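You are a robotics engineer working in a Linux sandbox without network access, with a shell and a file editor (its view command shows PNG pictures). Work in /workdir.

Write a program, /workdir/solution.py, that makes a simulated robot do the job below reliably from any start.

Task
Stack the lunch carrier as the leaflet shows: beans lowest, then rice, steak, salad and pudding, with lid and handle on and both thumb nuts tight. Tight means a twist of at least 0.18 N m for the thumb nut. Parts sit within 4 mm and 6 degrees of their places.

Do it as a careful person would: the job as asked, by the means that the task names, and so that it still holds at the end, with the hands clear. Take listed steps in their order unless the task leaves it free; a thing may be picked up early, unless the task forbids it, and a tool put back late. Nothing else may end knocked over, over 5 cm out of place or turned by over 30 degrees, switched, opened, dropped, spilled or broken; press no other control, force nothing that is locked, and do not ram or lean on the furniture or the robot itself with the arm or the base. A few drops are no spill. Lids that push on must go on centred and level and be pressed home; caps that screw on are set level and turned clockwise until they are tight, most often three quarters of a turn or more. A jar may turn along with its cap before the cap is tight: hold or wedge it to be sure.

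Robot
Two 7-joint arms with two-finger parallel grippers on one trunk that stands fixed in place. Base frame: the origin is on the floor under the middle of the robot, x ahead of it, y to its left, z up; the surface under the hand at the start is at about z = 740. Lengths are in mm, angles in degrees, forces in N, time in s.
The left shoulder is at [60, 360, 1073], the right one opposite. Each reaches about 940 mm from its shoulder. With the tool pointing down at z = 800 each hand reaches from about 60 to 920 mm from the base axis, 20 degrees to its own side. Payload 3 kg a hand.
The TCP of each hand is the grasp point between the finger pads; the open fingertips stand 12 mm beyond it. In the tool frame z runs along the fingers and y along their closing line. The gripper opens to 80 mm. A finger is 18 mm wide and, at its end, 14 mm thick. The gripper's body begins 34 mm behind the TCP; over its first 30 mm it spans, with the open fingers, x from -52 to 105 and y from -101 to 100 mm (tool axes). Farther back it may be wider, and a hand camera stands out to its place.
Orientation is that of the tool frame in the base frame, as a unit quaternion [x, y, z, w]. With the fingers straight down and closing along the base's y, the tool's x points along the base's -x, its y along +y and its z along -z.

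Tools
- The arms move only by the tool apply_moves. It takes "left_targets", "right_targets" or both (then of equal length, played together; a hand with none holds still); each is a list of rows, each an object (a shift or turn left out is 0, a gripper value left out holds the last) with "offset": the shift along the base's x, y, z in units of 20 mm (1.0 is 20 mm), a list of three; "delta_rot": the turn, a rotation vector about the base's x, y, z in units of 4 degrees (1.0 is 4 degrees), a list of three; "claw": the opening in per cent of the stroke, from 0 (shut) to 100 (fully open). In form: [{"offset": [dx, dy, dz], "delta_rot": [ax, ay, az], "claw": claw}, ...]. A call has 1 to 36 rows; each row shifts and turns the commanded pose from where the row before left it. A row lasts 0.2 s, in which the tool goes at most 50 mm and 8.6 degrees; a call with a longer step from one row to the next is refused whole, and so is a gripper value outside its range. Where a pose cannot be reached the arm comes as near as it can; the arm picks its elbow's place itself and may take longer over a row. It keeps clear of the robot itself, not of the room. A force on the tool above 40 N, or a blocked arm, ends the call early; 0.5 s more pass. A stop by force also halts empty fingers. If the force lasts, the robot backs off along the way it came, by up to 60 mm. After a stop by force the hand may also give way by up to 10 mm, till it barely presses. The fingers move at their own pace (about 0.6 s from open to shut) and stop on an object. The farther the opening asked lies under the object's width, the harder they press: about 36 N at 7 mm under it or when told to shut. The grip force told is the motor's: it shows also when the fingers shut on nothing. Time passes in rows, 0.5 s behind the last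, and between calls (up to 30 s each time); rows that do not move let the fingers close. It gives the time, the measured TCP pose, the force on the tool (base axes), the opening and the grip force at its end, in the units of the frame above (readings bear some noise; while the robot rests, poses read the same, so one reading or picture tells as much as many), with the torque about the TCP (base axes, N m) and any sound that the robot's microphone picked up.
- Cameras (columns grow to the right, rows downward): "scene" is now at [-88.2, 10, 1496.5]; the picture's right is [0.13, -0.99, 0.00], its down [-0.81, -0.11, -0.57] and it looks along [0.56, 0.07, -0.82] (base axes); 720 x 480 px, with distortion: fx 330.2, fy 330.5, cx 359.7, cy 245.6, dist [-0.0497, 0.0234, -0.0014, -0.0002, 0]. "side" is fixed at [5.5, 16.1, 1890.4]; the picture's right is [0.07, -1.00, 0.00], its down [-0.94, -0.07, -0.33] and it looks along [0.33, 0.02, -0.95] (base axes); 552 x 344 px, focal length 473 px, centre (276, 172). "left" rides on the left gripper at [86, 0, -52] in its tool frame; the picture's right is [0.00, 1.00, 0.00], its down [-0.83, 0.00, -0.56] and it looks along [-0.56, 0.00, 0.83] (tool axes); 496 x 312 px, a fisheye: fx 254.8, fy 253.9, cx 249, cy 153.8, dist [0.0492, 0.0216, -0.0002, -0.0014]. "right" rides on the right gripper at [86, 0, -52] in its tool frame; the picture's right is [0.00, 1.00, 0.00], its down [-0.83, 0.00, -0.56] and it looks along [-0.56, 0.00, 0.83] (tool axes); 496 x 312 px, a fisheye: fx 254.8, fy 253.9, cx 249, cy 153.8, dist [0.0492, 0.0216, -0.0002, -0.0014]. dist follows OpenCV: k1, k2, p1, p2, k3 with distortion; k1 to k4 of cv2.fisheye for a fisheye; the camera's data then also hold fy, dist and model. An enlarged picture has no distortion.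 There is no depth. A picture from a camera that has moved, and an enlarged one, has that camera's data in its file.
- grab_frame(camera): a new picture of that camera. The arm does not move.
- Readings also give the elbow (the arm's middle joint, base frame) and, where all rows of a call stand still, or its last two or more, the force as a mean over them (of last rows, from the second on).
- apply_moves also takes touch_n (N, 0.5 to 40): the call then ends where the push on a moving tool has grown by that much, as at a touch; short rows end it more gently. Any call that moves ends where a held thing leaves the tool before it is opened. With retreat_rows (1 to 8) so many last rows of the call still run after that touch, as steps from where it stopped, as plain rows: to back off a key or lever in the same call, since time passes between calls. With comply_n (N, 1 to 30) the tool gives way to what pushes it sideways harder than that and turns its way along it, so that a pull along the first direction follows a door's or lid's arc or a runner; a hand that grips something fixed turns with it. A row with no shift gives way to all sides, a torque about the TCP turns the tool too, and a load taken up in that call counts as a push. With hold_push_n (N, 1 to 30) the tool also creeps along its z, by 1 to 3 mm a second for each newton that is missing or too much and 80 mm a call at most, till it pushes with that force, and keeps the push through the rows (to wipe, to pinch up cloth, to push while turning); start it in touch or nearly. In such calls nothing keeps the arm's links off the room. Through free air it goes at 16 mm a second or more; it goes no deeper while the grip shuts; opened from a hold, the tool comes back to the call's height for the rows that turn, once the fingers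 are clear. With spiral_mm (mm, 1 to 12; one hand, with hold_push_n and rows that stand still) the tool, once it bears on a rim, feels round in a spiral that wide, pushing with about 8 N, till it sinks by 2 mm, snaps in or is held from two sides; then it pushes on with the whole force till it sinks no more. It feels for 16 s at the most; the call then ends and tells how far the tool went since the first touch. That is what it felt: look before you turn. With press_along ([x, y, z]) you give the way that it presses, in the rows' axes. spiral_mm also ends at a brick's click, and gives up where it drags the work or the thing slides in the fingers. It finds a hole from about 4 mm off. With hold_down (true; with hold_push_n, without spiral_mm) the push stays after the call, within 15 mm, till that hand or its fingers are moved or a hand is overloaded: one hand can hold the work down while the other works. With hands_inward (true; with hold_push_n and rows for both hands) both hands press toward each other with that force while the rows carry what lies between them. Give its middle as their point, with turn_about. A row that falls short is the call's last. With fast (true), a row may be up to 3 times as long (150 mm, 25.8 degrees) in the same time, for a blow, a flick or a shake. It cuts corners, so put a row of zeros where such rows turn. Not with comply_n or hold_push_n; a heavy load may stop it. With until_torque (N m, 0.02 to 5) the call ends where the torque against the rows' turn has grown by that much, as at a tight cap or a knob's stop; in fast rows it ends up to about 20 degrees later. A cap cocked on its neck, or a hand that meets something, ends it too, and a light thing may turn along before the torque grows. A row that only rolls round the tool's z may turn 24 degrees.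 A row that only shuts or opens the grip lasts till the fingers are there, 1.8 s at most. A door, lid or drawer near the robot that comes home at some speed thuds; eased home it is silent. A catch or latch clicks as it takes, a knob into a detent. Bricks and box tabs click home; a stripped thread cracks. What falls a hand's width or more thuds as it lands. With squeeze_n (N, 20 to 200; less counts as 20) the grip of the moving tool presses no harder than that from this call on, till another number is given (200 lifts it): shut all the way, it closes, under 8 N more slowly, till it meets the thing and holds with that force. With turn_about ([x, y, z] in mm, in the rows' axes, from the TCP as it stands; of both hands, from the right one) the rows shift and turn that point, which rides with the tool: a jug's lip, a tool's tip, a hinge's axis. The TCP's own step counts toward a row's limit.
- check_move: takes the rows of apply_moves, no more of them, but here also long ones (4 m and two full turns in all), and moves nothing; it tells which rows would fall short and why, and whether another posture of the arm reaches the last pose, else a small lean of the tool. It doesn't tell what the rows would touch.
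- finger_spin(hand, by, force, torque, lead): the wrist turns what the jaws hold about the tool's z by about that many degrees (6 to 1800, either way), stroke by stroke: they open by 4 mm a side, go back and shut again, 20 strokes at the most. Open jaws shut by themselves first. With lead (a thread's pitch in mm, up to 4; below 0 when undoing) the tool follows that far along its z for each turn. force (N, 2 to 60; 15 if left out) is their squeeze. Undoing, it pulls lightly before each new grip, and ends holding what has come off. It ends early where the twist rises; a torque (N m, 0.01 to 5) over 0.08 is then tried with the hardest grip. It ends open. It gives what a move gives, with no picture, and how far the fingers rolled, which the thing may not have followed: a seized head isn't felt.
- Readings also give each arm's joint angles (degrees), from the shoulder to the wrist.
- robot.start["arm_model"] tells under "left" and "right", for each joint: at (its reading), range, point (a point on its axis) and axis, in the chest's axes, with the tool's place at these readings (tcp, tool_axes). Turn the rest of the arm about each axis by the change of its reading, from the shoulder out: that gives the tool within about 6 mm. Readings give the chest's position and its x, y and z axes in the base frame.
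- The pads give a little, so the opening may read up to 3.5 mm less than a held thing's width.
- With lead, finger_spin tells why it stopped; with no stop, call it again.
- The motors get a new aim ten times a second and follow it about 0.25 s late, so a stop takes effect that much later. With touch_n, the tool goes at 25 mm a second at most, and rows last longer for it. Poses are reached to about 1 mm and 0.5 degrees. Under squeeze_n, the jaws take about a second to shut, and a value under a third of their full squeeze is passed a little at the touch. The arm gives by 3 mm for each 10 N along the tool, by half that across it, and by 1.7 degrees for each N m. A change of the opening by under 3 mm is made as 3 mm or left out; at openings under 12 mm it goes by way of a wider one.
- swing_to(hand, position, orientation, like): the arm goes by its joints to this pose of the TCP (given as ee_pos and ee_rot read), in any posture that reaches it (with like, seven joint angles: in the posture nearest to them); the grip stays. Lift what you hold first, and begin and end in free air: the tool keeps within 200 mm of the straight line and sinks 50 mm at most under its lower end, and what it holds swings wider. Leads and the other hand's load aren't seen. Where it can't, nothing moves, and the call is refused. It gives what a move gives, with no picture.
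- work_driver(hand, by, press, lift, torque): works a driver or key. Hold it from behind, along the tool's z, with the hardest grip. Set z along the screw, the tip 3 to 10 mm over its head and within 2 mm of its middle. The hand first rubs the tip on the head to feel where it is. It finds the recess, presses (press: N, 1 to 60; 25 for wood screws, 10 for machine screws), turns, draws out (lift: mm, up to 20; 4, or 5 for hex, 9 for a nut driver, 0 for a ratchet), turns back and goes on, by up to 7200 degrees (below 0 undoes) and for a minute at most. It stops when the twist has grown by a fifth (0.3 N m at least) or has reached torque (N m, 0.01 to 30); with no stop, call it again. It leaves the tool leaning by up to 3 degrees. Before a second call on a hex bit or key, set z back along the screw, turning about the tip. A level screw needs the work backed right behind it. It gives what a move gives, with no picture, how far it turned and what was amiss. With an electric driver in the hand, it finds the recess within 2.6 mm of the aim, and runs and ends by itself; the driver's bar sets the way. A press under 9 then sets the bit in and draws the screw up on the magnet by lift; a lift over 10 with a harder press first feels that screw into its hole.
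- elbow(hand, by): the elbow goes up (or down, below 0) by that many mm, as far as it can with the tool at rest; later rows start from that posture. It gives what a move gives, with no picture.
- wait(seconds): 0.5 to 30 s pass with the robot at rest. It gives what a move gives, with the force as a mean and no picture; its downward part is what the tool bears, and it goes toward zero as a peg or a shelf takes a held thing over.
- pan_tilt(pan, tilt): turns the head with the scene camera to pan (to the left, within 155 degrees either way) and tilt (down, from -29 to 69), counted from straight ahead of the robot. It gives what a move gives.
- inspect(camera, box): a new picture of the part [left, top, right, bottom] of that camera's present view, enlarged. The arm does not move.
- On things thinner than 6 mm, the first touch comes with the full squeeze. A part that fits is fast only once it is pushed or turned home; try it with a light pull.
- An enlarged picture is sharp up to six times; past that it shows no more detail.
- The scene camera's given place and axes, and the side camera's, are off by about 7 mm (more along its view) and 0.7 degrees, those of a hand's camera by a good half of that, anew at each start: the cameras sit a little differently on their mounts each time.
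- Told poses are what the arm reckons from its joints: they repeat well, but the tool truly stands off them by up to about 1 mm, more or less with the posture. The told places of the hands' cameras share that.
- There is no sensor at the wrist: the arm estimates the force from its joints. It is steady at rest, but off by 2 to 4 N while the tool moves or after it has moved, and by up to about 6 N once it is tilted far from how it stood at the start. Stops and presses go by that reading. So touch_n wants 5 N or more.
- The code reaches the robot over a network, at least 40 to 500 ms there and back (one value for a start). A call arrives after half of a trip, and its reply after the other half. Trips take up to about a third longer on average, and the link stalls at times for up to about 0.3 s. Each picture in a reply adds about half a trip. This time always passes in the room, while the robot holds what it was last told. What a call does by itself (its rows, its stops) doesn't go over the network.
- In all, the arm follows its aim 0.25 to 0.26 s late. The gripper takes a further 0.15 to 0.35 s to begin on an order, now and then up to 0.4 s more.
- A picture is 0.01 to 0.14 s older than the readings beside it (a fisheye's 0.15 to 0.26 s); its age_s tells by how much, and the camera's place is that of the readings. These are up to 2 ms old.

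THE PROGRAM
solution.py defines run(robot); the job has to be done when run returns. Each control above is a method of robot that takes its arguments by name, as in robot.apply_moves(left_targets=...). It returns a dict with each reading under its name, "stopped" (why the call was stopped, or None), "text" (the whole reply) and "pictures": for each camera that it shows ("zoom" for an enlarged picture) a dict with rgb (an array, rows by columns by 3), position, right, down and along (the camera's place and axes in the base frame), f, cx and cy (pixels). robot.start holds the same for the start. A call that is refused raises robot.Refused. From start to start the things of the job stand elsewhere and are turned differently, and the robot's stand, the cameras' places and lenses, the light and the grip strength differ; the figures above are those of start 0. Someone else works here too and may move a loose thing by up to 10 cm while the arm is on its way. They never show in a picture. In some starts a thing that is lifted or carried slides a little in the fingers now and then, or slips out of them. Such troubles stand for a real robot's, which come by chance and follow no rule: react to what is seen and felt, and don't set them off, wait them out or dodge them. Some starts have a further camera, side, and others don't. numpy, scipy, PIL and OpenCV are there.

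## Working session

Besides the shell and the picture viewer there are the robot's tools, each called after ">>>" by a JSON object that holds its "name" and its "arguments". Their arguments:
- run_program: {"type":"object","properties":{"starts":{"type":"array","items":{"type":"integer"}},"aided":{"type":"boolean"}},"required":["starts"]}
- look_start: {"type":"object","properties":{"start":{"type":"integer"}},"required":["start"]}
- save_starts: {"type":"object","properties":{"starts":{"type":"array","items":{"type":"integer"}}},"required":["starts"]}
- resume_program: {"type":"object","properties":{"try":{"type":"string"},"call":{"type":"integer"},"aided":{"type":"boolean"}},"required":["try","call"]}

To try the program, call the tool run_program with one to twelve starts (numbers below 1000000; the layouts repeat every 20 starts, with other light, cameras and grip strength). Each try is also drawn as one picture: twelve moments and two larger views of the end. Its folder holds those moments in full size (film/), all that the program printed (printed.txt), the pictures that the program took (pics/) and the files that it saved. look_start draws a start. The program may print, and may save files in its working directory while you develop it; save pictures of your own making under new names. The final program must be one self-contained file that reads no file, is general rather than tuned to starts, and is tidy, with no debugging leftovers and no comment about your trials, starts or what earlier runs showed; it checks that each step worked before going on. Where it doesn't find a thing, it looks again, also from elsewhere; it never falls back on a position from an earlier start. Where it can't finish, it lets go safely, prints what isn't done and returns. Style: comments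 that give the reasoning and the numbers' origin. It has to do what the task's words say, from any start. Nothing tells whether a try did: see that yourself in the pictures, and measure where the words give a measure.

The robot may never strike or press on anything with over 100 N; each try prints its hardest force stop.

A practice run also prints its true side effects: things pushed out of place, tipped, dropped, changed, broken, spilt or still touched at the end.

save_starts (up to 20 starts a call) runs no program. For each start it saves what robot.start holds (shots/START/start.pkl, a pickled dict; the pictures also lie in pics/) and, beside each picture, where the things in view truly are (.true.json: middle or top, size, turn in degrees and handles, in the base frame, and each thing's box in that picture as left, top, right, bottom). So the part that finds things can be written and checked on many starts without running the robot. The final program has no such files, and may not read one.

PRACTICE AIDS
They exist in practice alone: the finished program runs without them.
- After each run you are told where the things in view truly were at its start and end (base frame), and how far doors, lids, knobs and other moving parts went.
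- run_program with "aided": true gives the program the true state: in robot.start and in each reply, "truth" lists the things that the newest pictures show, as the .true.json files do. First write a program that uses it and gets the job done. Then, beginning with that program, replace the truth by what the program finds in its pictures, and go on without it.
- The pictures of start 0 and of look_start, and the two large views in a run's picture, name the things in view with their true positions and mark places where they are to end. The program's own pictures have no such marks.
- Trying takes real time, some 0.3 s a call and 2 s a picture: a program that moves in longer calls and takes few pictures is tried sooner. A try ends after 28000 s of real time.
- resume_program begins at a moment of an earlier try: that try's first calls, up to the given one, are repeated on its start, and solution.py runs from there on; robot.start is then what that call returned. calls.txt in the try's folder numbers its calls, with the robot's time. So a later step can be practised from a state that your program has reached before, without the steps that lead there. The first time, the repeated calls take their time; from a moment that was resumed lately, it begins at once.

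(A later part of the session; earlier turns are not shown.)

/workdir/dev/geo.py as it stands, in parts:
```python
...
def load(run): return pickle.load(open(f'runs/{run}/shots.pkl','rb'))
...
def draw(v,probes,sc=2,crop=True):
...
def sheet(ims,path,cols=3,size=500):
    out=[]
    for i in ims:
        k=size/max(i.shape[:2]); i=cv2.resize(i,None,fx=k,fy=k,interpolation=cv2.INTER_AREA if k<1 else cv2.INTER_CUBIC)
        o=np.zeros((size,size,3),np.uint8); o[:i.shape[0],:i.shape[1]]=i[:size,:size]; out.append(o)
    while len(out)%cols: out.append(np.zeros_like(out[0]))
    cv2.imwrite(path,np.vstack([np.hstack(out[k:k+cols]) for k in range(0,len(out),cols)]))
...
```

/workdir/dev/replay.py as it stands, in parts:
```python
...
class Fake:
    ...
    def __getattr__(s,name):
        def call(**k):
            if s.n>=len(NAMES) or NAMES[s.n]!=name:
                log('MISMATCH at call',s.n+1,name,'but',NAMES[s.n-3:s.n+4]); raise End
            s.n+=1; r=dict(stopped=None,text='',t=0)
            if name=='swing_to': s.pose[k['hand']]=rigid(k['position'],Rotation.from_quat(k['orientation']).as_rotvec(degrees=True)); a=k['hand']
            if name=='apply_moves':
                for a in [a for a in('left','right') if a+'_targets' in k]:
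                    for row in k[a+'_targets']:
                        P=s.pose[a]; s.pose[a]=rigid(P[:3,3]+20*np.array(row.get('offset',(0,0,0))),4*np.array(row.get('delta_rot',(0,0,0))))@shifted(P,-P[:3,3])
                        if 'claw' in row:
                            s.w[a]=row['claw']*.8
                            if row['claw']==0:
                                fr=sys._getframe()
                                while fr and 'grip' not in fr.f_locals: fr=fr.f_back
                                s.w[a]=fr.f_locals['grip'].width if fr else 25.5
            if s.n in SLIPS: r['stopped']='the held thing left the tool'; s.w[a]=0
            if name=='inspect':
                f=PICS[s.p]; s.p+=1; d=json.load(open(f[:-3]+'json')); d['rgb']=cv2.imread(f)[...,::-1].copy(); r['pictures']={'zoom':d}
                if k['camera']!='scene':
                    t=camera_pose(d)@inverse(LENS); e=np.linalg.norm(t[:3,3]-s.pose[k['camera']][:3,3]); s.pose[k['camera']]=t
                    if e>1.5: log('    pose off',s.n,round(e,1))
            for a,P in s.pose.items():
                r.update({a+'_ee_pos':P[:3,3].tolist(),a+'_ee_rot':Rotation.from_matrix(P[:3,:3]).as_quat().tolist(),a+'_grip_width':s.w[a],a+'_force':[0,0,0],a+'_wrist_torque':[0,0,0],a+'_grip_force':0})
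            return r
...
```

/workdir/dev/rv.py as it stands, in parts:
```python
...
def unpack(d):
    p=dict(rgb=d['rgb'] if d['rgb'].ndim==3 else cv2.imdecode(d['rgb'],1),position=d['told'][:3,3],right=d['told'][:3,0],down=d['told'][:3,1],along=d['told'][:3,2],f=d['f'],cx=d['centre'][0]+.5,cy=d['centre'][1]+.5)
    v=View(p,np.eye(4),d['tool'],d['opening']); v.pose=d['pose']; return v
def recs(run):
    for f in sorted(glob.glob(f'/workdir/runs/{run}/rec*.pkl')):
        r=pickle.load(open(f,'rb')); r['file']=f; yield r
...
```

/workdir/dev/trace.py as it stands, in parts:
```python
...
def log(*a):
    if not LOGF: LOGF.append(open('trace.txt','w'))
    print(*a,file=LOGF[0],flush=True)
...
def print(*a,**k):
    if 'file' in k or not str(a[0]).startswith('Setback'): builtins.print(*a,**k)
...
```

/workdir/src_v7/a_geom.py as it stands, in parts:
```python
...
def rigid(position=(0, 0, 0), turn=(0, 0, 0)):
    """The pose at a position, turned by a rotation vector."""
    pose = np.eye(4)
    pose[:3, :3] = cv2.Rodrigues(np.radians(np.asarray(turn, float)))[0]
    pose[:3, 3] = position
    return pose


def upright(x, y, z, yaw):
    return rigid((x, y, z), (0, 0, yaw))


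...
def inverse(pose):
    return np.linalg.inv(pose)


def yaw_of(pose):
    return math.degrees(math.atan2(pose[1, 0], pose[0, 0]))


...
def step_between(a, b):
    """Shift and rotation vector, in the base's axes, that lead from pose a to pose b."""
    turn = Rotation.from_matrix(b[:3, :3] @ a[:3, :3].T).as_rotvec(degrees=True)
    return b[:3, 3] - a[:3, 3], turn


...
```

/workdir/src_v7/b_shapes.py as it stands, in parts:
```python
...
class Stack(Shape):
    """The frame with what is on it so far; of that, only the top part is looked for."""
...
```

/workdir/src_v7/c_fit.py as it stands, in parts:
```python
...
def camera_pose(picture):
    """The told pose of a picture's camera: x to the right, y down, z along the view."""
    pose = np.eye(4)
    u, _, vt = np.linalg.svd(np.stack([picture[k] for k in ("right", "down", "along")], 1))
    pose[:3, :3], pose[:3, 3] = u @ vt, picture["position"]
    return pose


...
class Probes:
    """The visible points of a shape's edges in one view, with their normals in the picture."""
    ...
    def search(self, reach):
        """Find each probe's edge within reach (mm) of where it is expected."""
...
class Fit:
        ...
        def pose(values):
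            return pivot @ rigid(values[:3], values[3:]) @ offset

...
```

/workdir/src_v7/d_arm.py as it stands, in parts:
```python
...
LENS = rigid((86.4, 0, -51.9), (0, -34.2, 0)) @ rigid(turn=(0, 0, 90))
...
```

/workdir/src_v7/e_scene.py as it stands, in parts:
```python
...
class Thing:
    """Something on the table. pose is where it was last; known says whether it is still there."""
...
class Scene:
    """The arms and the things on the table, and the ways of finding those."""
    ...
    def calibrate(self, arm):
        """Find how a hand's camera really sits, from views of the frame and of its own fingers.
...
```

View /workdir/pics/m.png

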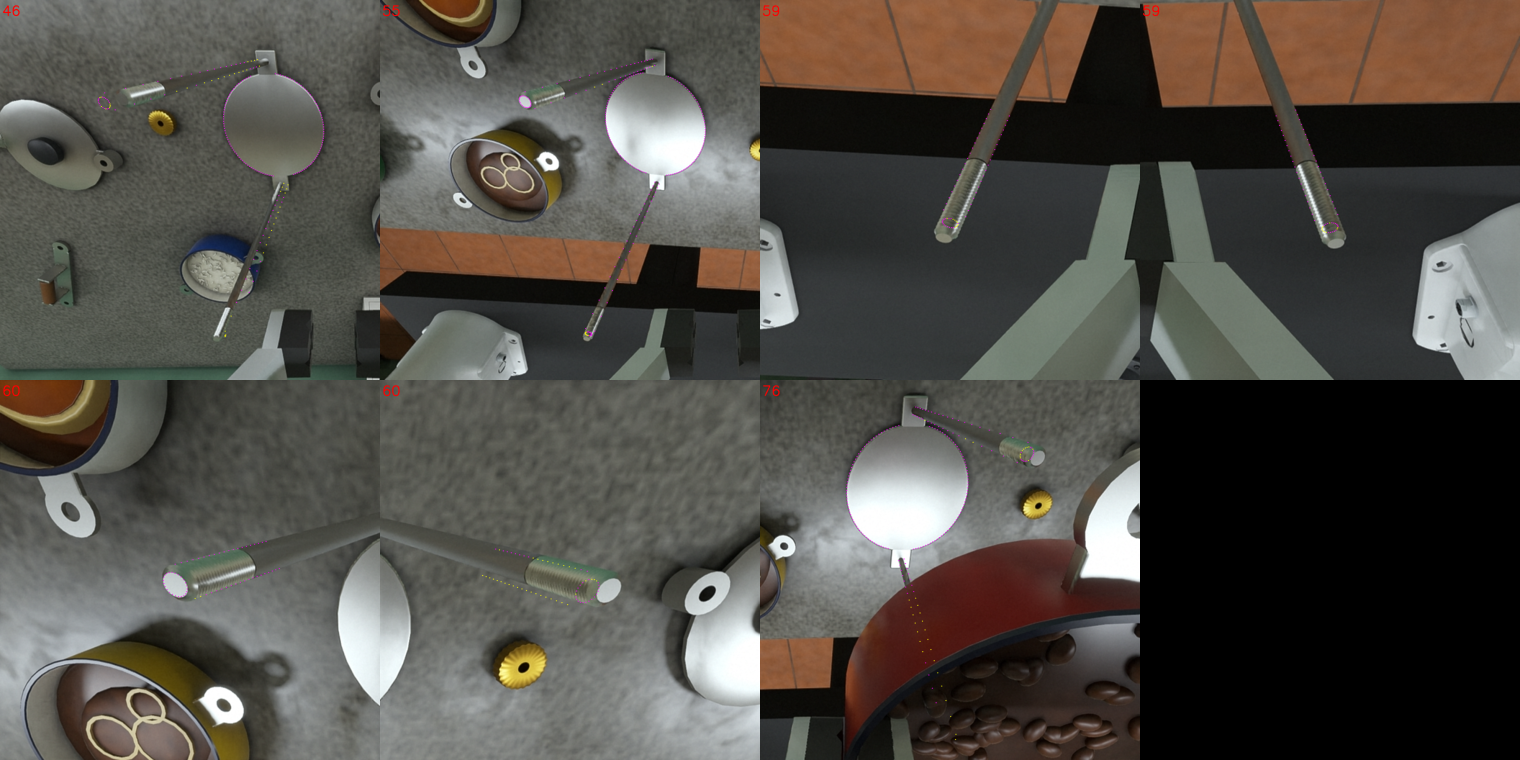

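```bash
cd /workdir && export OMP_NUM_THREADS=1; cat > dev/cal.py <<'E'
"""offline calibration from recorded views"""
from rv import *
import json
cv2.setNumThreads(1)
def trace(what,arm,**k): OUT.update(k)
OUT={}
class A:
    side=1
    def __init__(s,views): s.v=list(views); s.mount=np.eye(4); s.pose=np.eye(4)
    def claw(s,o): pass
    def read(s,w): return s.v[0].opening if s.v else 80
    def posture(s,p): return [np.zeros(7)]
    def glide(s,p): pass
    def within_reach(s,p): return p
    def outline(s,*a): return np.zeros((1,3))
    def look(s,*a): return s.v.pop(0)
def cal(r,pose,table):
    V=[unpack(d) for d in r['views']]
    for v in V: v.pose=v.told
    s=Scene.__new__(Scene); s.table=table; s.stack=Thing('frame',Stack()); s.stack.pose=pose; s.travel=lambda *a:None
    a=A(V)
    try: s.calibrate(a)
    except Setback as e: print(e)
    return s,a,V
if __name__=='__main__':
    run=sys.argv[1]; pose=upright(*[float(x) for x in sys.argv[2:4]],740,float(sys.argv[4])); table=740.; ims=[]
    for r in recs(run):
        if r['what']!='calibrated': continue
        s,a,V=cal(r,pose,table); pose,table=s.stack.pose,s.table
        print(OUT['x'].round(2),np.round(OUT['shares'],2),pose[:3,3].round(1),round(yaw_of(pose),1))
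        for v in V: ims.append(draw(v,[Probes(s.stack.shape,v,pose).search(.6)],crop=False))
    sheet(ims,'/workdir/pics/m.png',3,520)
E
python3 dev/cal.py 029_start50r 500 -33 178; grep -n -A12 "Traceback" runs/029_start51r/trace.txt | cut -c1-200 | head -30; grep -n "setback\|MISM" runs/029_start51r/trace.txt
```

```text
9:Traceback (most recent call last):
10-  File "/workdir/src_v7/g_job.py", line 473, in run
11-    self.next_step()
12-    ~~~~~~~~~~~~~~^^
13-  File "/workdir/src_v7/g_job.py", line 438, in next_step
14-    self.move_aside(thing)
15-    ~~~~~~~~~~~~~~~^^^^^^^
16-  File "/workdir/src_v7/g_job.py", line 122, in move_aside
17-    self.pick(arm, thing, grip)
18-    ~~~~~~~~~^^^^^^^^^^^^^^^^^^
19-  File "/workdir/src_v7/g_job.py", line 55, in pick
20-    self.check_grip(arm)
21-    ~~~~~~~~~~~~~~~^^^^^
33:53 t0/56 setback math domain error  
132:266 t0/83 setback the lid is not where it was  Traceback (most recent call last):
  File "/workdir/dev/cal.py", line 29, in <module>
    s,a,V=cal(r,pose,table); pose,table=s.stack.pose,s.table
          ~~~^^^^^^^^^^^^^^
  File "/workdir/dev/cal.py", line 22, in cal
    try: s.calibrate(a)
         ~~~~~~~~~~~^^^
  File "<string>", line 280, in calibrate
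NameError: name 'trace' is not defined. Did you forget to import 'trace'?
```

View /workdir/pics/m.png

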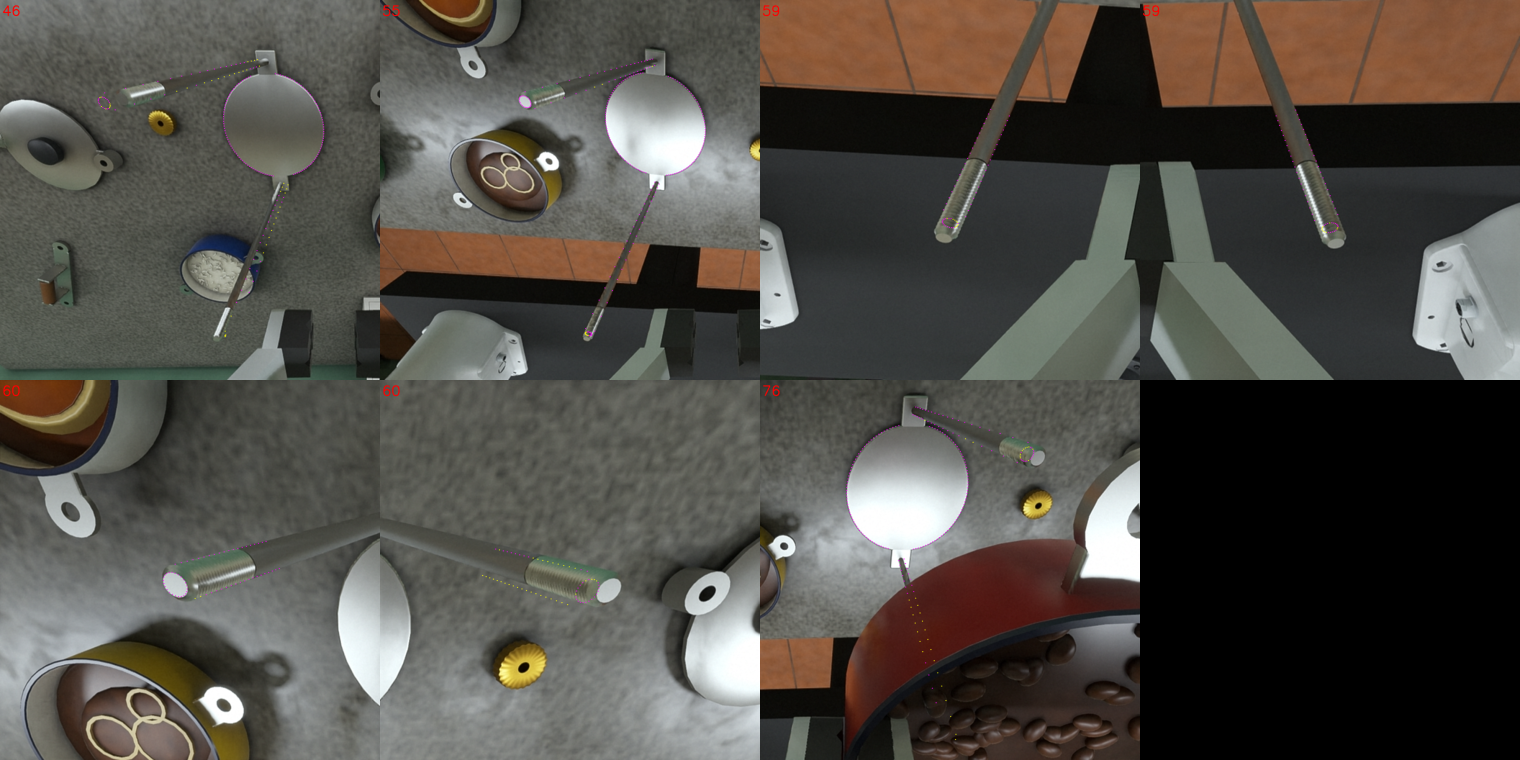

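```bash
cd /workdir && export OMP_NUM_THREADS=1; sed -i 's/^OUT={}/OUT={}; import rv; rv.trace=trace/' dev/cal.py; python3 dev/cal.py 029_start50r 500 -33 178; sed -n '5,8p;22,40p;130,150p' runs/029_start51r/trace.txt | cut -c1-200
```

```text
[-1.46  0.31 -9.15 -0.09  0.12  0.03  0.21 -0.45 -2.69 -0.  ] [0.86 0.94 0.9  0.99 0.96 0.99] [495.6 -37.6 737.3] 177.8
[ 1.17  1.18 -4.39 -0.07 -0.16 -0.26  0.76  0.33 -1.6   1.19] [0.92 0.85 0.89 1.   0.98 0.99] [496.3 -37.1 735.7] 177.5
40 t0/55 hold r handle lean 20 width 15 cost 1.61
    pose off 47 2.3
47 t0/56 located r handle share 0.84 hole 1.00 ear 1.00  at [489.61, -247.11, 738.25] yaw 174.13 tilt 0.12
49 t0/56 located r handle share 0.55 hole 0.62 ear 0.71  at [490.8, -247.53, 739.64] yaw 174.55 tilt 0.12
  File "/workdir/src_v7/g_job.py", line 77, in check_grip
    other = max((fit_from(pose) for _, pose in scan(shape, [view], poses, 1.2, 6, 7.2)[:3]), key=Fit.share)
                                               ~~~~^^^^^^^^^^^^^^^^^^^^^^^^^^^^^^^^^^^
  File "/workdir/src_v7/c_fit.py", line 201, in scan
    probes = Probes(shape, view, pose, screens)
  File "/workdir/src_v7/c_fit.py", line 109, in __init__
    edges = shape.edges(eye)
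  File "/workdir/src_v7/b_shapes.py", line 187, in edges
    half = math.acos(7.7 / math.hypot(eye[2] - 35.5, eye[1]))
ValueError: math domain error

53 t0/56 setback math domain error  
54 t0/57 spot r at [625.0, -325.0, 738.66] lean 20.0 tilt 0.0
59 t0/59 plan l bean pan strain 0.10 lean 0 
    pose off 67 1.9
67 t0/59 stack l frame share 0.69 hole 1.00 ear 0.00  at [456.39, -118.05, 738.68] yaw 22.61 tilt 0.06
71 t0/59 rod l frame share 0.75 hole 0.81 ear 0.00  off [0.15, -0.4, 0.53] at [456.55, -118.45, 739.19] yaw 22.61 tilt 0.0
72 t0/59 rod l frame share 0.76 hole 0.62 ear 0.00  off [0.42, -0.24, 0.41] at [456.81, -118.29, 739.07] yaw 22.61 tilt 0.0
72 t0/59 rods l  at [456.68, -118.37, 739.13] yaw 22.59
264 t0/83 located r lid share 0.99 hole 1.00 ear 0.99  at [635.34, -543.42, 739.07] yaw 171.84 tilt 0.11
266 t0/83 located r lid share 0.19 hole 0.12 ear 0.21  at [629.56, -548.51, 738.27] yaw 171.83 tilt 0.05
266 t0/83 setback the lid is not where it was  
288 t0/95 examined r lid views 3 share 0.92 ear 0.88 e 1304  place [556.4, -584.4, 756.66]
288 t0/95 plan r lid strain 0.28 lean 0 
292 t0/95 stack r frame share 0.70 hole 0.74 ear 0.64  at [457.92, -117.12, 739.49] yaw 22.04 tilt 0.47
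296 t0/95 rod r frame share 0.80 hole 0.56 ear 0.00  off [-1.16, -0.95, -0.73] at [456.76, -118.07, 737.93] yaw 22.04 tilt 0.0
297 t0/95 rod r frame share 0.91 hole 0.96 ear 0.00  off [-0.85, -1.83, 0.5] at [457.07, -118.95, 739.17] yaw 22.04 tilt 0.0
297 t0/95 rods r  at [456.92, -118.51, 738.55] yaw 22.42
302 t0/95 located r lid share 0.99 hole 1.00 ear 0.99  at [551.89, -580.85, 739.74] yaw 165.49 tilt 0.12
304 t0/96 located r lid share 0.97 hole 1.00 ear 0.92  at [551.93, -580.81, 739.61] yaw 165.45 tilt 0.09
308 t0/96 held r lid share 0.82 hole 0.75 ear 0.92  slid [0.14, -0.09, -0.55, 0.11, 0.05, 0.13] at [551.49, -580.38, 801.01] yaw 165.38 tilt 0.15
313 t0/97 frame r frame share 0.78 hole 0.00 ear 0.81  n 92.0 at [457.87, -118.59, 738.69] yaw 22.23 tilt 0.05
315 t0/97 held r lid share 0.88 hole 0.81 ear 0.90  slid [0.11, 0.06, 0.02, 0.08, -0.13, -0.01] at [456.97, -118.38, 994.25] yaw -157.94 tilt 0.51
315 t0/97 aligned r miss 0.54
317 t0/97 held r lid share 0.87 hole 0.75 ear 0.96  slid [-0.24, -0.05, -0.05, -0.08, 1.65, -0.07] at [457.21, -118.21, 973.46] yaw -157.4 tilt 1.8
317 t0/97 entered r off [[0.41, 0.11, -11.29], [0.18, 0.49, -6.89]] shift [0.0, 0.0]
319 t0/97 held r lid share 0.81 hole 0.75 ear 0.88  slid [-0.06, 0.02, 0.06, -0.0, 0.31, 0.2] at [457.67, -118.57, 935.0] yaw -157.67 tilt 0.27
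319 t0/97 lowered r F [0, 0, 0] T 0 w 30.8 g 0 z 960.5 yaw 23 off 0.95
322 t0/97 seated r lid share 0.89 hole 0.69 ear 0.89  shift [0.61, 0.32, 0.89] at [457.53, -118.19, 934.44] yaw -157.67 tilt 0.23
322 t0/97 checkpoint  
```

View /workdir/pics/m.png

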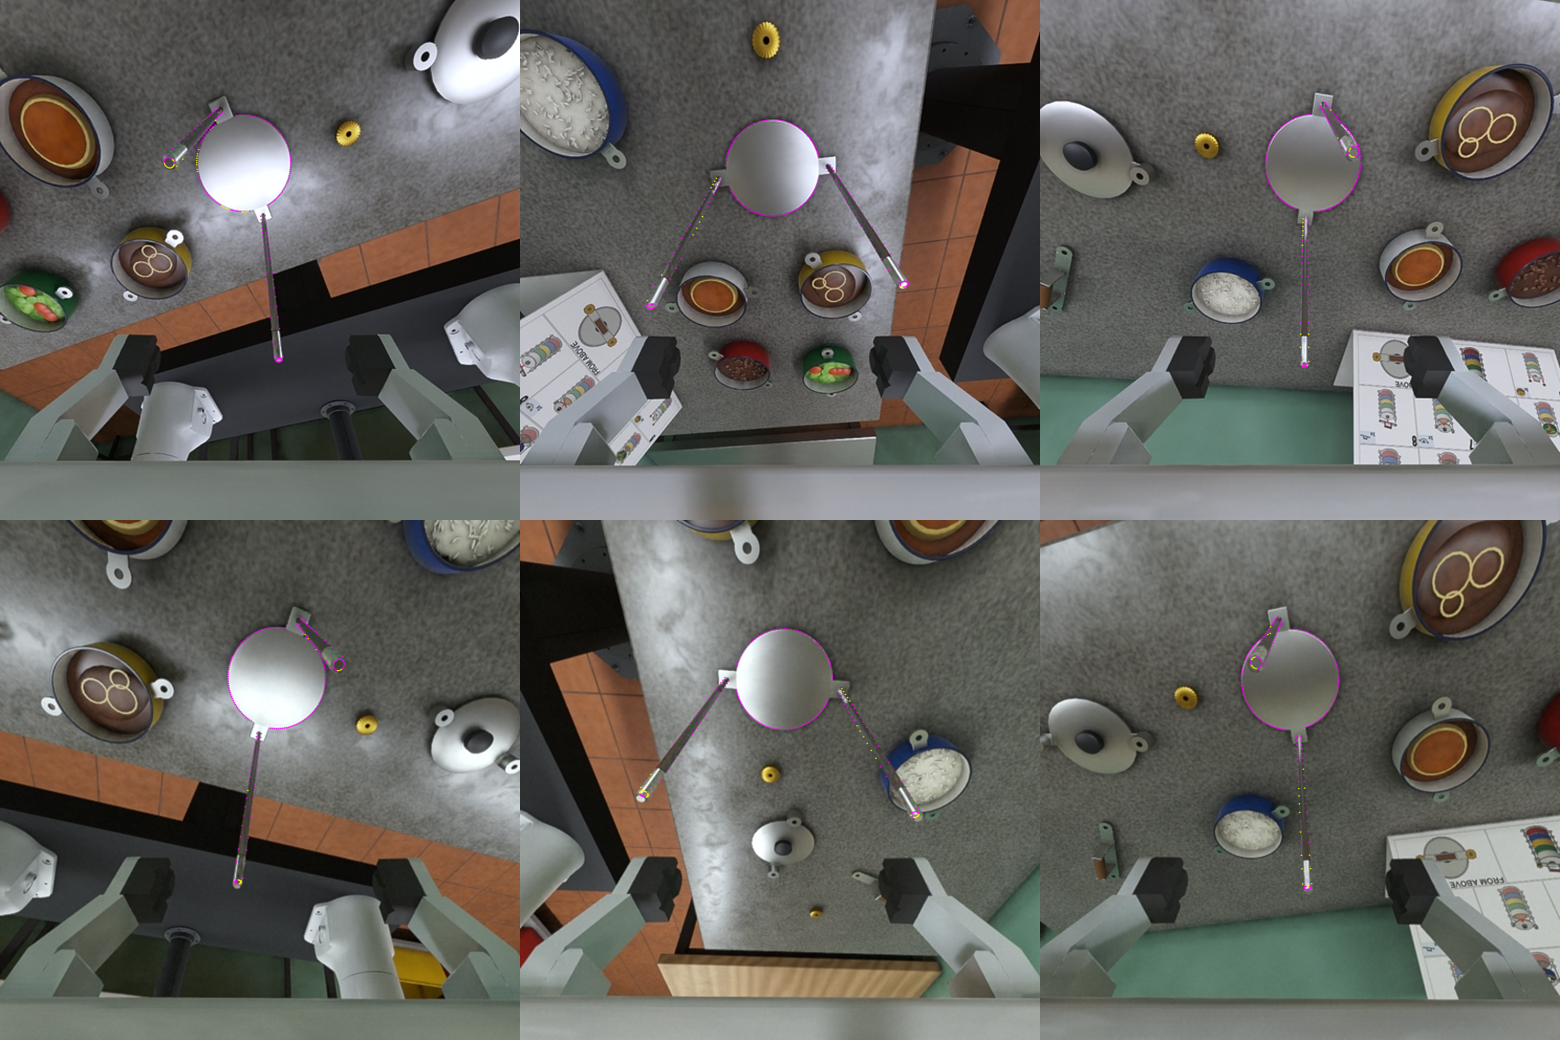

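```bash
cd /workdir && export OMP_NUM_THREADS=1; timeout 250 python3 dev/replay.py 029_start53; cut -c1-210 runs/029_start53r/trace.txt | tail -32
```

```text
112 t0/39 entered l off [[0.16, 1.16, -8.94], [0.62, 0.53, -8.56]] shift [0.0, 0.0]
114 t0/39 held l rice pan share 0.79 hole 0.93 ear 0.83  slid [0.14, -0.14, -0.33, 0.02, -0.29, 0.12] at [470.63, -24.21, 784.74] yaw 35.72 tilt 0.07
114 t0/39 lowered l F [0, 0, 0] T 0 w 4.3 g 0 z 824.1 yaw 35 off 0.03
117 t0/39 seated l rice pan share 0.93 hole 0.83 ear 1.00  shift [0.25, 0.54, -0.05] at [470.81, -24.14, 784.16] yaw 35.57 tilt 0.13
117 t0/39 checkpoint  
117 t0/39 plan r steak pan strain 0.08 lean 0 
123 t0/39 stack r frame share 0.90 hole 0.71 ear 0.93  at [471.02, -23.37, 736.43] yaw 35.55 tilt 0.19
127 t0/40 rod r frame share 0.56 hole 0.48 ear 0.00  off [-2.57, -1.03, -0.02] at [468.46, -24.4, 738.96] yaw 35.55 tilt 0.0
128 t0/40 rod r frame share 0.64 hole 0.21 ear 0.00  off [0.87, -0.7, 0.65] at [471.89, -24.07, 739.62] yaw 35.55 tilt 0.0
128 t0/40 rods r  at [470.17, -24.23, 739.29] yaw 36.26
133 t0/40 located r steak pan share 0.74 hole 0.98 ear 0.88  at [378.07, 190.44, 734.98] yaw 115.87 tilt 0.43
135 t0/40 located r steak pan share 0.83 hole 0.92 ear 1.00  at [377.99, 190.34, 734.35] yaw 115.69 tilt 0.21
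139 t0/40 held r steak pan share 0.52 hole 0.25 ear 0.22  slid [3.58, -0.38, 5.05, 0.43, 0.33, 4.16] at [379.11, 190.88, 796.04] yaw 111.63 tilt 0.74
    pose off 144 4.6
144 t0/42 frame r frame share 0.82 hole 0.58 ear 0.84  n 365.0 at [471.85, -24.51, 737.06] yaw 35.54 tilt 0.43
146 t0/42 held r steak pan share 0.56 hole 0.33 ear 0.28  slid [1.18, 0.29, 2.49, 0.16, -0.84, 1.6] at [470.01, -24.02, 961.48] yaw 35.12 tilt 0.45
146 t0/42 aligned r miss 1.36
149 t0/43 held r steak pan share 0.60 hole 0.25 ear 0.19  slid [0.23, -0.33, -0.62, 0.31, 0.07, -0.05] at [470.22, -24.59, 945.09] yaw 36.66 tilt 0.36
149 t0/43 entered r off [[-0.29, 0.22, -8.37], [0.29, -0.57, -8.04]] shift [0.0, 0.0]
151 t0/43 held r steak pan share 0.64 hole 0.42 ear 0.36  slid [-0.07, 0.02, 0.08, -0.03, 0.03, -0.06] at [470.89, -24.29, 822.56] yaw 36.22 tilt 0.33
151 t0/43 lowered r F [0, 0, 0] T 0 w 4.3 g 0 z 869.7 yaw -138 off -0.23
154 t0/43 seated r steak pan share 0.74 hole 0.67 ear 0.28  shift [1.81, 0.65, -4.24] at [471.99, -23.59, 818.05] yaw 37.6 tilt 0.11
154 t0/43 setback the steak pan is not in its place  
176 t0/70 examined l steak pan views 3 share 0.28 ear 0.31 e -1509  place [525.2, -26.4, 756.97]
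185 t0/88 examined l steak pan views 3 share 0.84 ear 0.98 e 1302  place [470.17, -21.83, 813.29]
185 t0/92 plan  steak pan strain inf 
185 t0/97 hold l steak pan lean 0 width 4.3 cost 0.49
189 t0/97 located l steak pan share 0.79 hole 0.75 ear 0.72  at [470.94, -24.7, 822.87] yaw 48.9 tilt 0.22
191 t0/97 located l steak pan share 0.84 hole 0.58 ear 0.90  at [470.51, -24.77, 822.96] yaw 48.94 tilt 0.24
196 t0/98 held l steak pan share 0.68 hole 1.00 ear 1.00  slid [2.28, 1.84, 6.79, -1.27, 0.31, -2.14] at [469.35, -21.4, 1020.17] yaw 51.01 tilt 1.76
196 t0/98 spot l at [575.0, -150.0, 738.97] lean 1.31 tilt 0.0
MISMATCH at call 199 apply_moves but ['inspect', 'swing_to', 'swing_to', 'swing_to', 'swing_to', 'pan_tilt', 'inspect']
```

View /workdir/runs/029_start53/film.png

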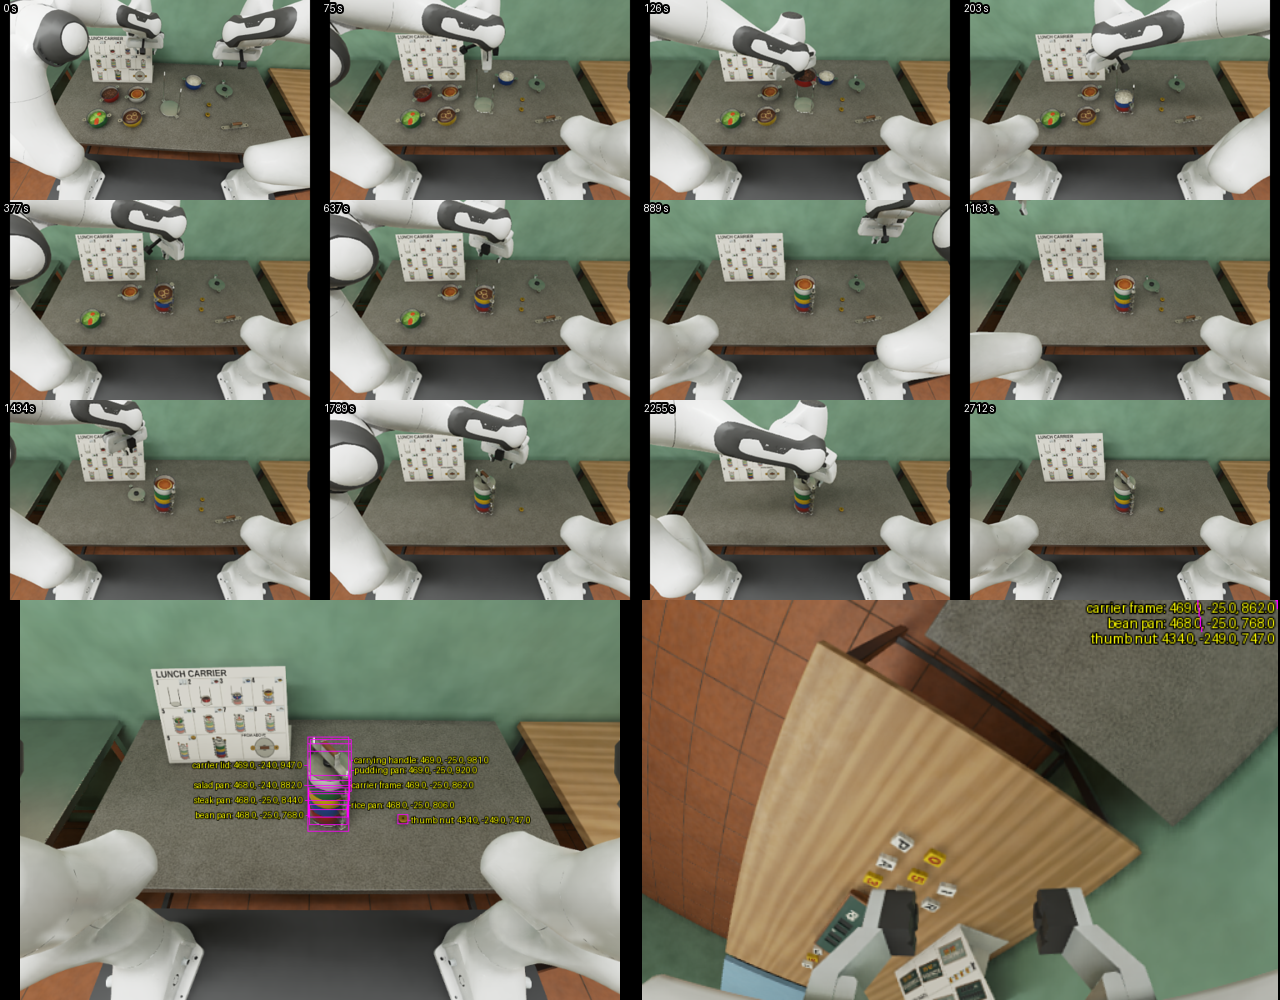

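```bash
cd /workdir && export OMP_NUM_THREADS=1; cut -c1-210 runs/029_start53r/trace.txt | head -12;  python3 dev/cal.py 029_start53r 474 -22 36
```

```text
12 t0/28 surveyed  unknown [] 
    pose off 18 5.8
    pose off 22 3.1
    pose off 26 1.5
26 t0/30 calibrated r x [-4.74, -2.11, -9.01, -0.25, -0.3, 0.19, 2.01, -0.15, -2.23, -1.62] shares [0.68, 0.81, 0.65, 0.99, 0.99, 0.98]
41 t0/31 calibrated l x [2.32, 2.69, 3.36, -0.02, 0.18, 0.17, 0.5, -0.61, 1.17, -1.81] shares [0.99, 0.93, 0.91, 0.99, 0.99, 0.99]
41 t0/31 checkpoint  
41 t0/32 plan l bean pan strain 0.04 lean 0 
46 t0/33 stack l frame share 0.93 hole 0.87 ear 0.00  at [470.51, -24.13, 738.24] yaw 36.3 tilt 0.06
50 t0/33 rod l frame share 0.79 hole 0.85 ear 0.00  off [0.29, -0.53, 0.52] at [470.79, -24.65, 739.5] yaw 36.3 tilt 0.0
51 t0/33 rod l frame share 0.93 hole 1.00 ear 0.00  off [-0.39, -0.23, -0.23] at [470.12, -24.35, 738.74] yaw 36.3 tilt 0.0
51 t0/33 rods l  at [470.46, -24.5, 739.12] yaw 36.03
[-4.65 -2.12 -8.99 -0.27 -0.34  0.2   2.11 -0.19 -2.29 -1.79] [0.69 0.83 0.67 1.   0.95 0.98] [471.9 -24.1 737.7] 36.1
[ 2.32  2.68  3.36 -0.02  0.18  0.17  0.53 -0.55  1.25 -1.85] [0.99 0.93 0.91 0.99 0.99 0.99] [470.6 -24.7 739. ] 36.1
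```

View /workdir/pics/m.png

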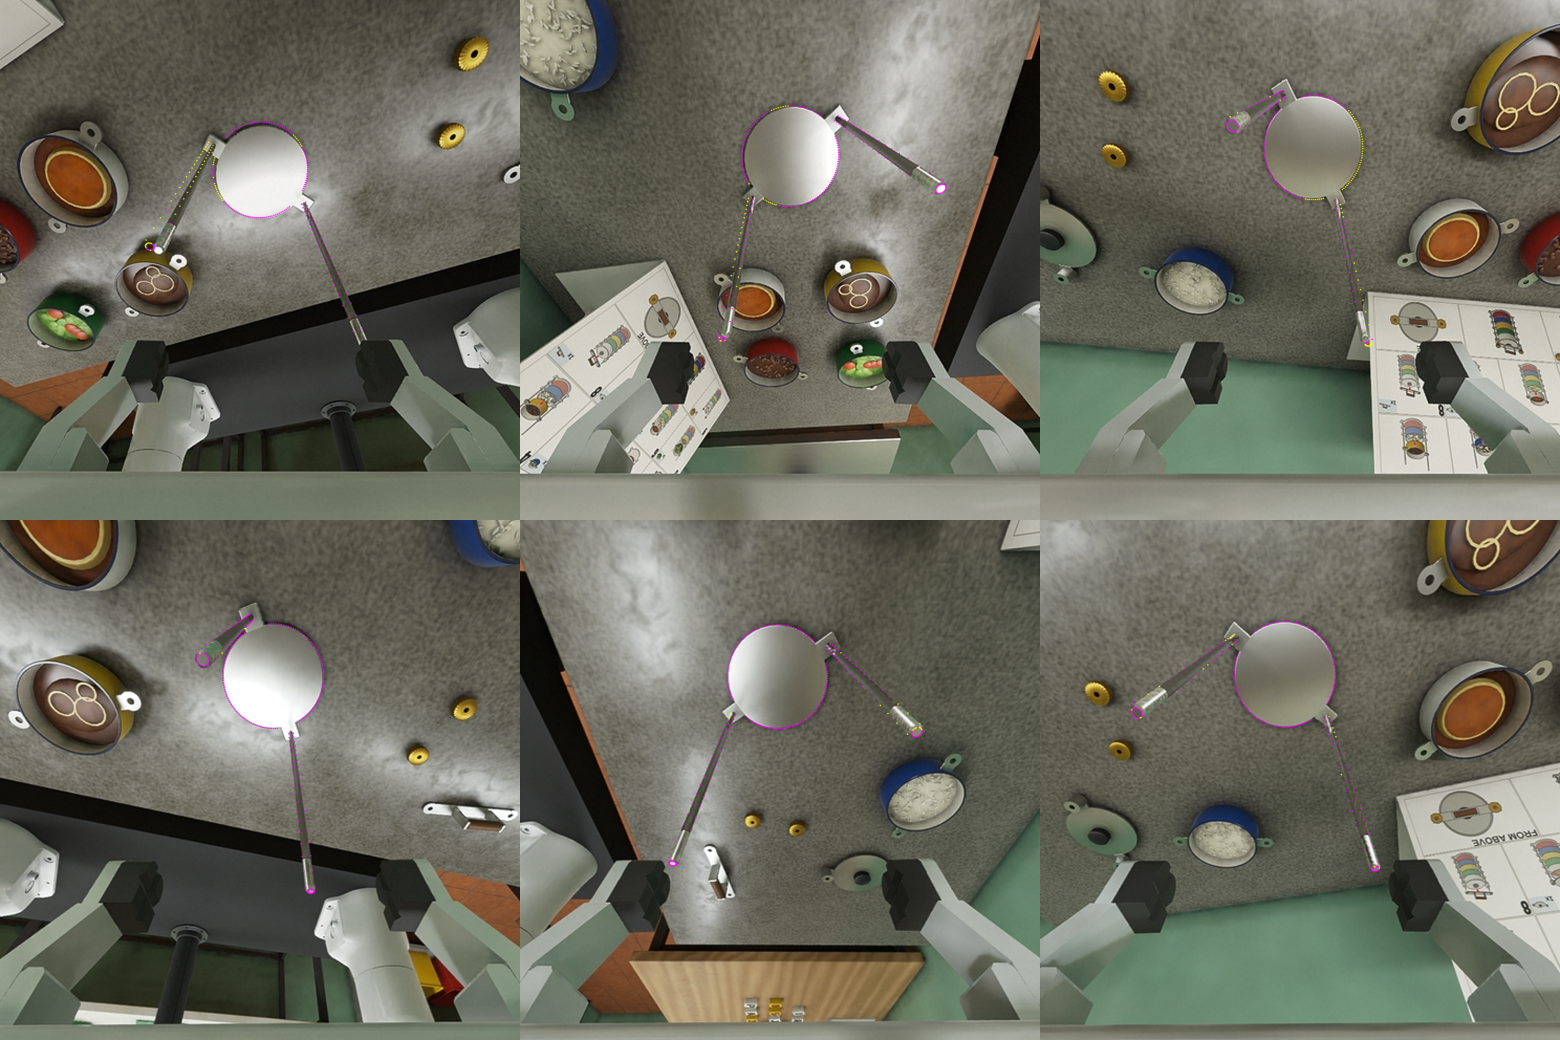

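```bash
cd /workdir && export OMP_NUM_THREADS=1; cat > dev/lens.py <<'E'
from rv import *
for k in sorted(int(os.path.basename(d)) for d in glob.glob('/workdir/shots/*')):
    s=pickle.load(open(f'/workdir/shots/{k}/start.pkl','rb')); o=[]
    for a in('left','right'):
        t=rigid(s[a+'_ee_pos'],Rotation.from_quat(s[a+'_ee_rot']).as_rotvec(degrees=True))
        L=inverse(t)@camera_pose(s['pictures'][a]); sh,tu=step_between(LENS,L); o.append(f'{sh.round(1)} {tu.round(2)}')
    print(k,*o)
E
python3 dev/lens.py; grep -c "pose off" runs/029_start53r/trace.txt; grep "pose off" runs/029_start53r/trace.txt | tr '\n' ' '; grep "pose off" runs/029_start51r/trace.txt | tr '\n' ' '; sed -n 13,27p runs/029_start53/calls.txt | tr '\n' ';'
```

```text
0 [ 0.3 -0.6 -0. ] [ 0.08 -0.11 -0.01] [-0.7 -0.4 -0. ] [ 0.09 -0.07 -0.03]
1 [-0.2  0.4 -0. ] [0.01 0.02 0.02] [ 0.7 -0.1 -0.3] [-0.02  0.01 -0.04]
2 [ 0.5  0.  -0.2] [-0.09  0.01 -0.01] [-0.4 -0.9  0.2] [-0.12 -0.01 -0.05]
3 [ 0.4 -0.7 -0.2] [-0.06  0.01 -0.04] [-0.9 -0.8 -0.2] [-0.02  0.07  0.03]
4 [-0.2  0.5  0.2] [ 0.03 -0.04 -0.02] [ 1.5 -0.1 -0. ] [-0.03 -0.02 -0.02]
5 [ 0.3  0.3 -0.1] [-0.04  0.03 -0.13] [ 0.6 -0.7  0.1] [-0.05 -0.01 -0.1 ]
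6 [-0.2  0.2 -0. ] [ 0.12 -0.07  0.05] [ 0.5  1.  -0.1] [0.11 0.   0.12]
7 [ 0.3 -0.4 -0.4] [-0.03  0.01 -0.09] [-1.1 -0.3 -0. ] [ 0.01  0.02 -0.04]
8 [ 0.1 -0.4 -0.2] [0.08 0.08 0.05] [-0.9  0.1 -0. ] [0.05 0.02 0.02]
9 [-0.3  0.4 -0.2] [ 0.12 -0.03  0.01] [ 0.7  0.2 -0.1] [ 0.07  0.03 -0.02]
10 [ 0.3 -0.3  0. ] [-0.01 -0.07  0.01] [-0.9 -0.1  0.3] [-0.   -0.09  0.03]
11 [-0.2  0.4  0.3] [-0.   -0.03 -0.07] [ 0.6  0.2 -0.1] [ 0.01 -0.04 -0.02]
12 [ 0.2  0.1 -0.1] [-0.08  0.04  0.02] [ 0.1 -0.8  0.1] [-0.09  0.06 -0.01]
13 [ 0.3 -0.2 -0.2] [ 0.01 -0.06 -0.07] [-0.3 -0.6 -0.2] [-0.    0.05 -0.05]
14 [-0.4  0.1 -0.4] [-0.04  0.06 -0.08] [0.  1.1 0.1] [-0.04  0.04 -0.  ]
15 [0.4 0.3 0.1] [0.06 0.04 0.14] [ 0.7 -0.2  0.1] [0.08 0.01 0.2 ]
16 [-0.   0.5 -0.3] [-0.    0.   -0.05] [1.3 0.1 0.2] [-0.07 -0.02 -0.04]
17 [0.2 0.1 0. ] [-0.05  0.09 -0.09] [-1.  -0.4  2.6] [-0.01  0.01 -0.05]
18 [ 0.2 -0.4  0. ] [-0.02 -0.06 -0.03] [-0.8 -0.6  0.2] [-0.04 -0.09 -0.11]
19 [-0.4  0.1 -0. ] [0.08 0.02 0.  ] [-0.1  0.9  0.5] [ 0.1   0.05 -0.08]
50 [0.6 0.1 0. ] [ 0.03 -0.02  0.02] [-0.5 -0.8  1.1] [ 0.01 -0.06  0.03]
51 [ 0.1  0.2 -0.1] [-0.07 -0.   -0.01] [ 0.2 -0.9 -0.1] [-0.06  0.07 -0.01]
53 [-0.2  0.4 -0.1] [-0.05 -0.06  0.  ] [-1.7 -0.1  3.8] [-0.07  0.03 -0.02]
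4
    pose off 18 5.8     pose off 22 3.1     pose off 26 1.5     pose off 144 4.6     pose off 47 2.3     pose off 67 1.9     pose off 95 2.0     pose off 142 1.6     pose off 190 2.0     pose off 246 1.7     pose off 327 1.6     pose off 337 1.6     pose off 385 9.6     pose off 390 9.6     pose off 532 1.8     pose off 568 1.6     pose off 692 1.9 13 40.0 s apply_moves;14 42.3 s swing_to;15 44.5 s swing_to;16 46.6 s swing_to;17 47.8 s apply_moves;18 47.9 s inspect;19 49.1 s apply_moves;20 51.6 s swing_to;21 52.8 s apply_moves;22 52.9 s inspect;23 54.1 s apply_moves;24 56.6 s swing_to;25 57.8 s apply_moves;26 57.9 s inspect;27 61.4 s apply_moves;
```

```bash
cd /workdir && export OMP_NUM_THREADS=1; python3 - <<'E'
s=open('dev/replay.py').read()
s=s.replace("""t=camera_pose(d)@inverse(LENS); e=np.linalg.norm(t[:3,3]-s.pose[k['camera']][:3,3]); s.pose[k['camera']]=t
                    if e>1.5: log('    pose off',s.n,round(e,1))""","""t=camera_pose(d)@inverse(LENS); P=s.pose[k['camera']]; e=t[:3,3]-P[:3,3]
                    if os.environ.get('OFF'): log('    pose off',s.n,k['camera'],P[:3,3].round(),round(yaw_of(P)),'base',e.round(1),'tool',(P[:3,:3].T@e).round(1),'rot',step_between(P,t)[1].round(2))
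                    if np.linalg.norm(e)>float(os.environ.get('SNAP',0)): s.pose[k['camera']]=t""")
open('dev/replay.py','w').write(s)
E
(OFF=1 SNAP=12 timeout 100 python3 dev/replay.py 029_start50 >/dev/null &) ; OFF=1 SNAP=12 timeout 100 python3 dev/replay.py 029_start53; grep "pose off" runs/029_start53r/trace.txt | grep right | head -30; sleep 12; grep "pose off" runs/029_start50r/trace.txt | head -12
```

```text
    pose off 18 right [ 487.  -22. 1034.] -22 base [-3.9  1.3 -4.1] tool [-4.1  0.2  4.1] rot [0.02 0.04 0.01]
    pose off 22 right [ 487.  -22. 1038.] -97 base [-1.2  2.9 -4.1] tool [-2.7  1.6  4.1] rot [0.05 0.02 0.09]
    pose off 26 right [ 487.  -22. 1038.] -172 base [ 1.4  0.6 -4.1] tool [-1.5  0.4  4.1] rot [-0.11 -0.15 -0.01]
    pose off 123 right [ 426.   35. 1042.] -144 base [ 1.2  1.6 -4.1] tool [-1.9  0.5  4.1] rot [ 0.04 -0.34 -0.15]
    pose off 124 right [ 426.   35. 1042.] -144 base [ 1.3  1.7 -4.1] tool [-2.1  0.5  4.1] rot [ 0.04 -0.34 -0.15]
    pose off 125 right [ 426.   35. 1042.] -144 base [ 1.2  1.7 -4.1] tool [-2.   0.6  4.1] rot [ 0.04 -0.34 -0.15]
    pose off 127 right [ 513.  -86. 1042.] -144 base [ 1.7  1.4 -3.4] tool [-2.2  0.2  3.4] rot [ 0.05 -0.03  0.22]
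    pose off 128 right [ 513.  -86. 1042.] -144 base [ 1.6  1.5 -3.5] tool [-2.2  0.3  3.5] rot [ 0.03 -0.04  0.23]
    pose off 133 right [427. 207. 912.] -64 base [-1.1  3.2 -3.8] tool [-3.3 -0.4  3.8] rot [ 0.28  0.18 -0.02]
    pose off 135 right [428. 211. 828.] -64 base [-0.9  2.9 -3.7] tool [-3.  -0.5  3.7] rot [ 0.41 -0.11 -0.11]
    pose off 139 right [428. 211. 844.] -64 base [-0.6  3.2 -2.7] tool [-3.2 -0.9  2.6] rot [ 0.19 -0.24 -0.01]
    pose off 144 right [ 505.  -65. 1050.] -140 base [ 1.3  2.3 -3.7] tool [-2.4  0.9  3.7] rot [-0.47  0.28  0.45]
    pose off 146 right [ 503.  -68. 1014.] -140 base [ 1.   2.4 -4.8] tool [-2.3  1.2  4.8] rot [-0.93  0.56  0.92]
    pose off 149 right [505. -67. 997.] -139 base [ 1.1  3.  -4.3] tool [-2.8  1.5  4.3] rot [-1.01  0.6   1.27]
    pose off 151 right [505. -67. 874.] -139 base [ 1.5  2.8 -4.3] tool [-2.9  1.   4.4] rot [-0.89  0.25  1.17]
    pose off 154 right [505. -67. 914.] -139 base [ 0.9  3.4 -4.6] tool [-2.9  1.9  4.7] rot [-0.9   0.24  1.18]
    pose off 18 right [ 494.  -44. 1034.] -24 base [-0.9 -0.3 -1.6] tool [-0.8  0.6  1.6] rot [-0.19  0.21 -0.15]
    pose off 22 right [ 494.  -44. 1036.] -99 base [-0.  -0.2 -2. ] tool [ 0.2 -0.   2. ] rot [-0.27 -0.1   0.2 ]
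    pose off 26 right [ 494.  -44. 1036.] -174 base [ 0.6 -0.9 -1.9] tool [-0.5 -0.9  1.9] rot [0.01 0.04 0.09]
    pose off 33 left [ 496.  -38. 1031.] 18 base [-0.7  0.2  0.7] tool [-0.6 -0.4 -0.7] rot [ 0.13 -0.14 -0.08]
    pose off 37 left [ 496.  -38. 1031.] 93 base [-0.   0.1  0.7] tool [ 0.1 -0.  -0.7] rot [ 0.05  0.1  -0.  ]
    pose off 41 left [ 496.  -38. 1031.] 168 base [-0.5  0.1  1. ] tool [ 0.5 -0.  -1. ] rot [-0.04 -0.04 -0.2 ]
    pose off 46 left [ 500.   38. 1034.] 178 base [0.1 0.8 0.9] tool [-0.1  0.8 -0.9] rot [-0.11  0.19  0.11]
    pose off 47 left [ 500.   38. 1034.] 178 base [0.  0.8 1.2] tool [-0.   0.8 -1.2] rot [-0.12  0.18  0.11]
    pose off 48 left [ 500.   38. 1034.] 178 base [0.1 0.8 1.2] tool [-0.1  0.8 -1.2] rot [-0.12  0.18  0.11]
    pose off 50 left [ 502. -113. 1034.] -176 base [0.3 0.  1.4] tool [-0.3  0.  -1.4] rot [-0.25  0.2  -0.28]
    pose off 55 left [ 502. -112. 1033.] 4 base [-0.9 -0.1  1. ] tool [-0.9  0.1 -1. ] rot [ 0.19 -0.08 -0.3 ]
    pose off 56 left [ 502. -112. 1033.] 4 base [-0.9 -0.1  1.1] tool [-0.9  0.1 -1. ] rot [ 0.19 -0.09 -0.31]
```

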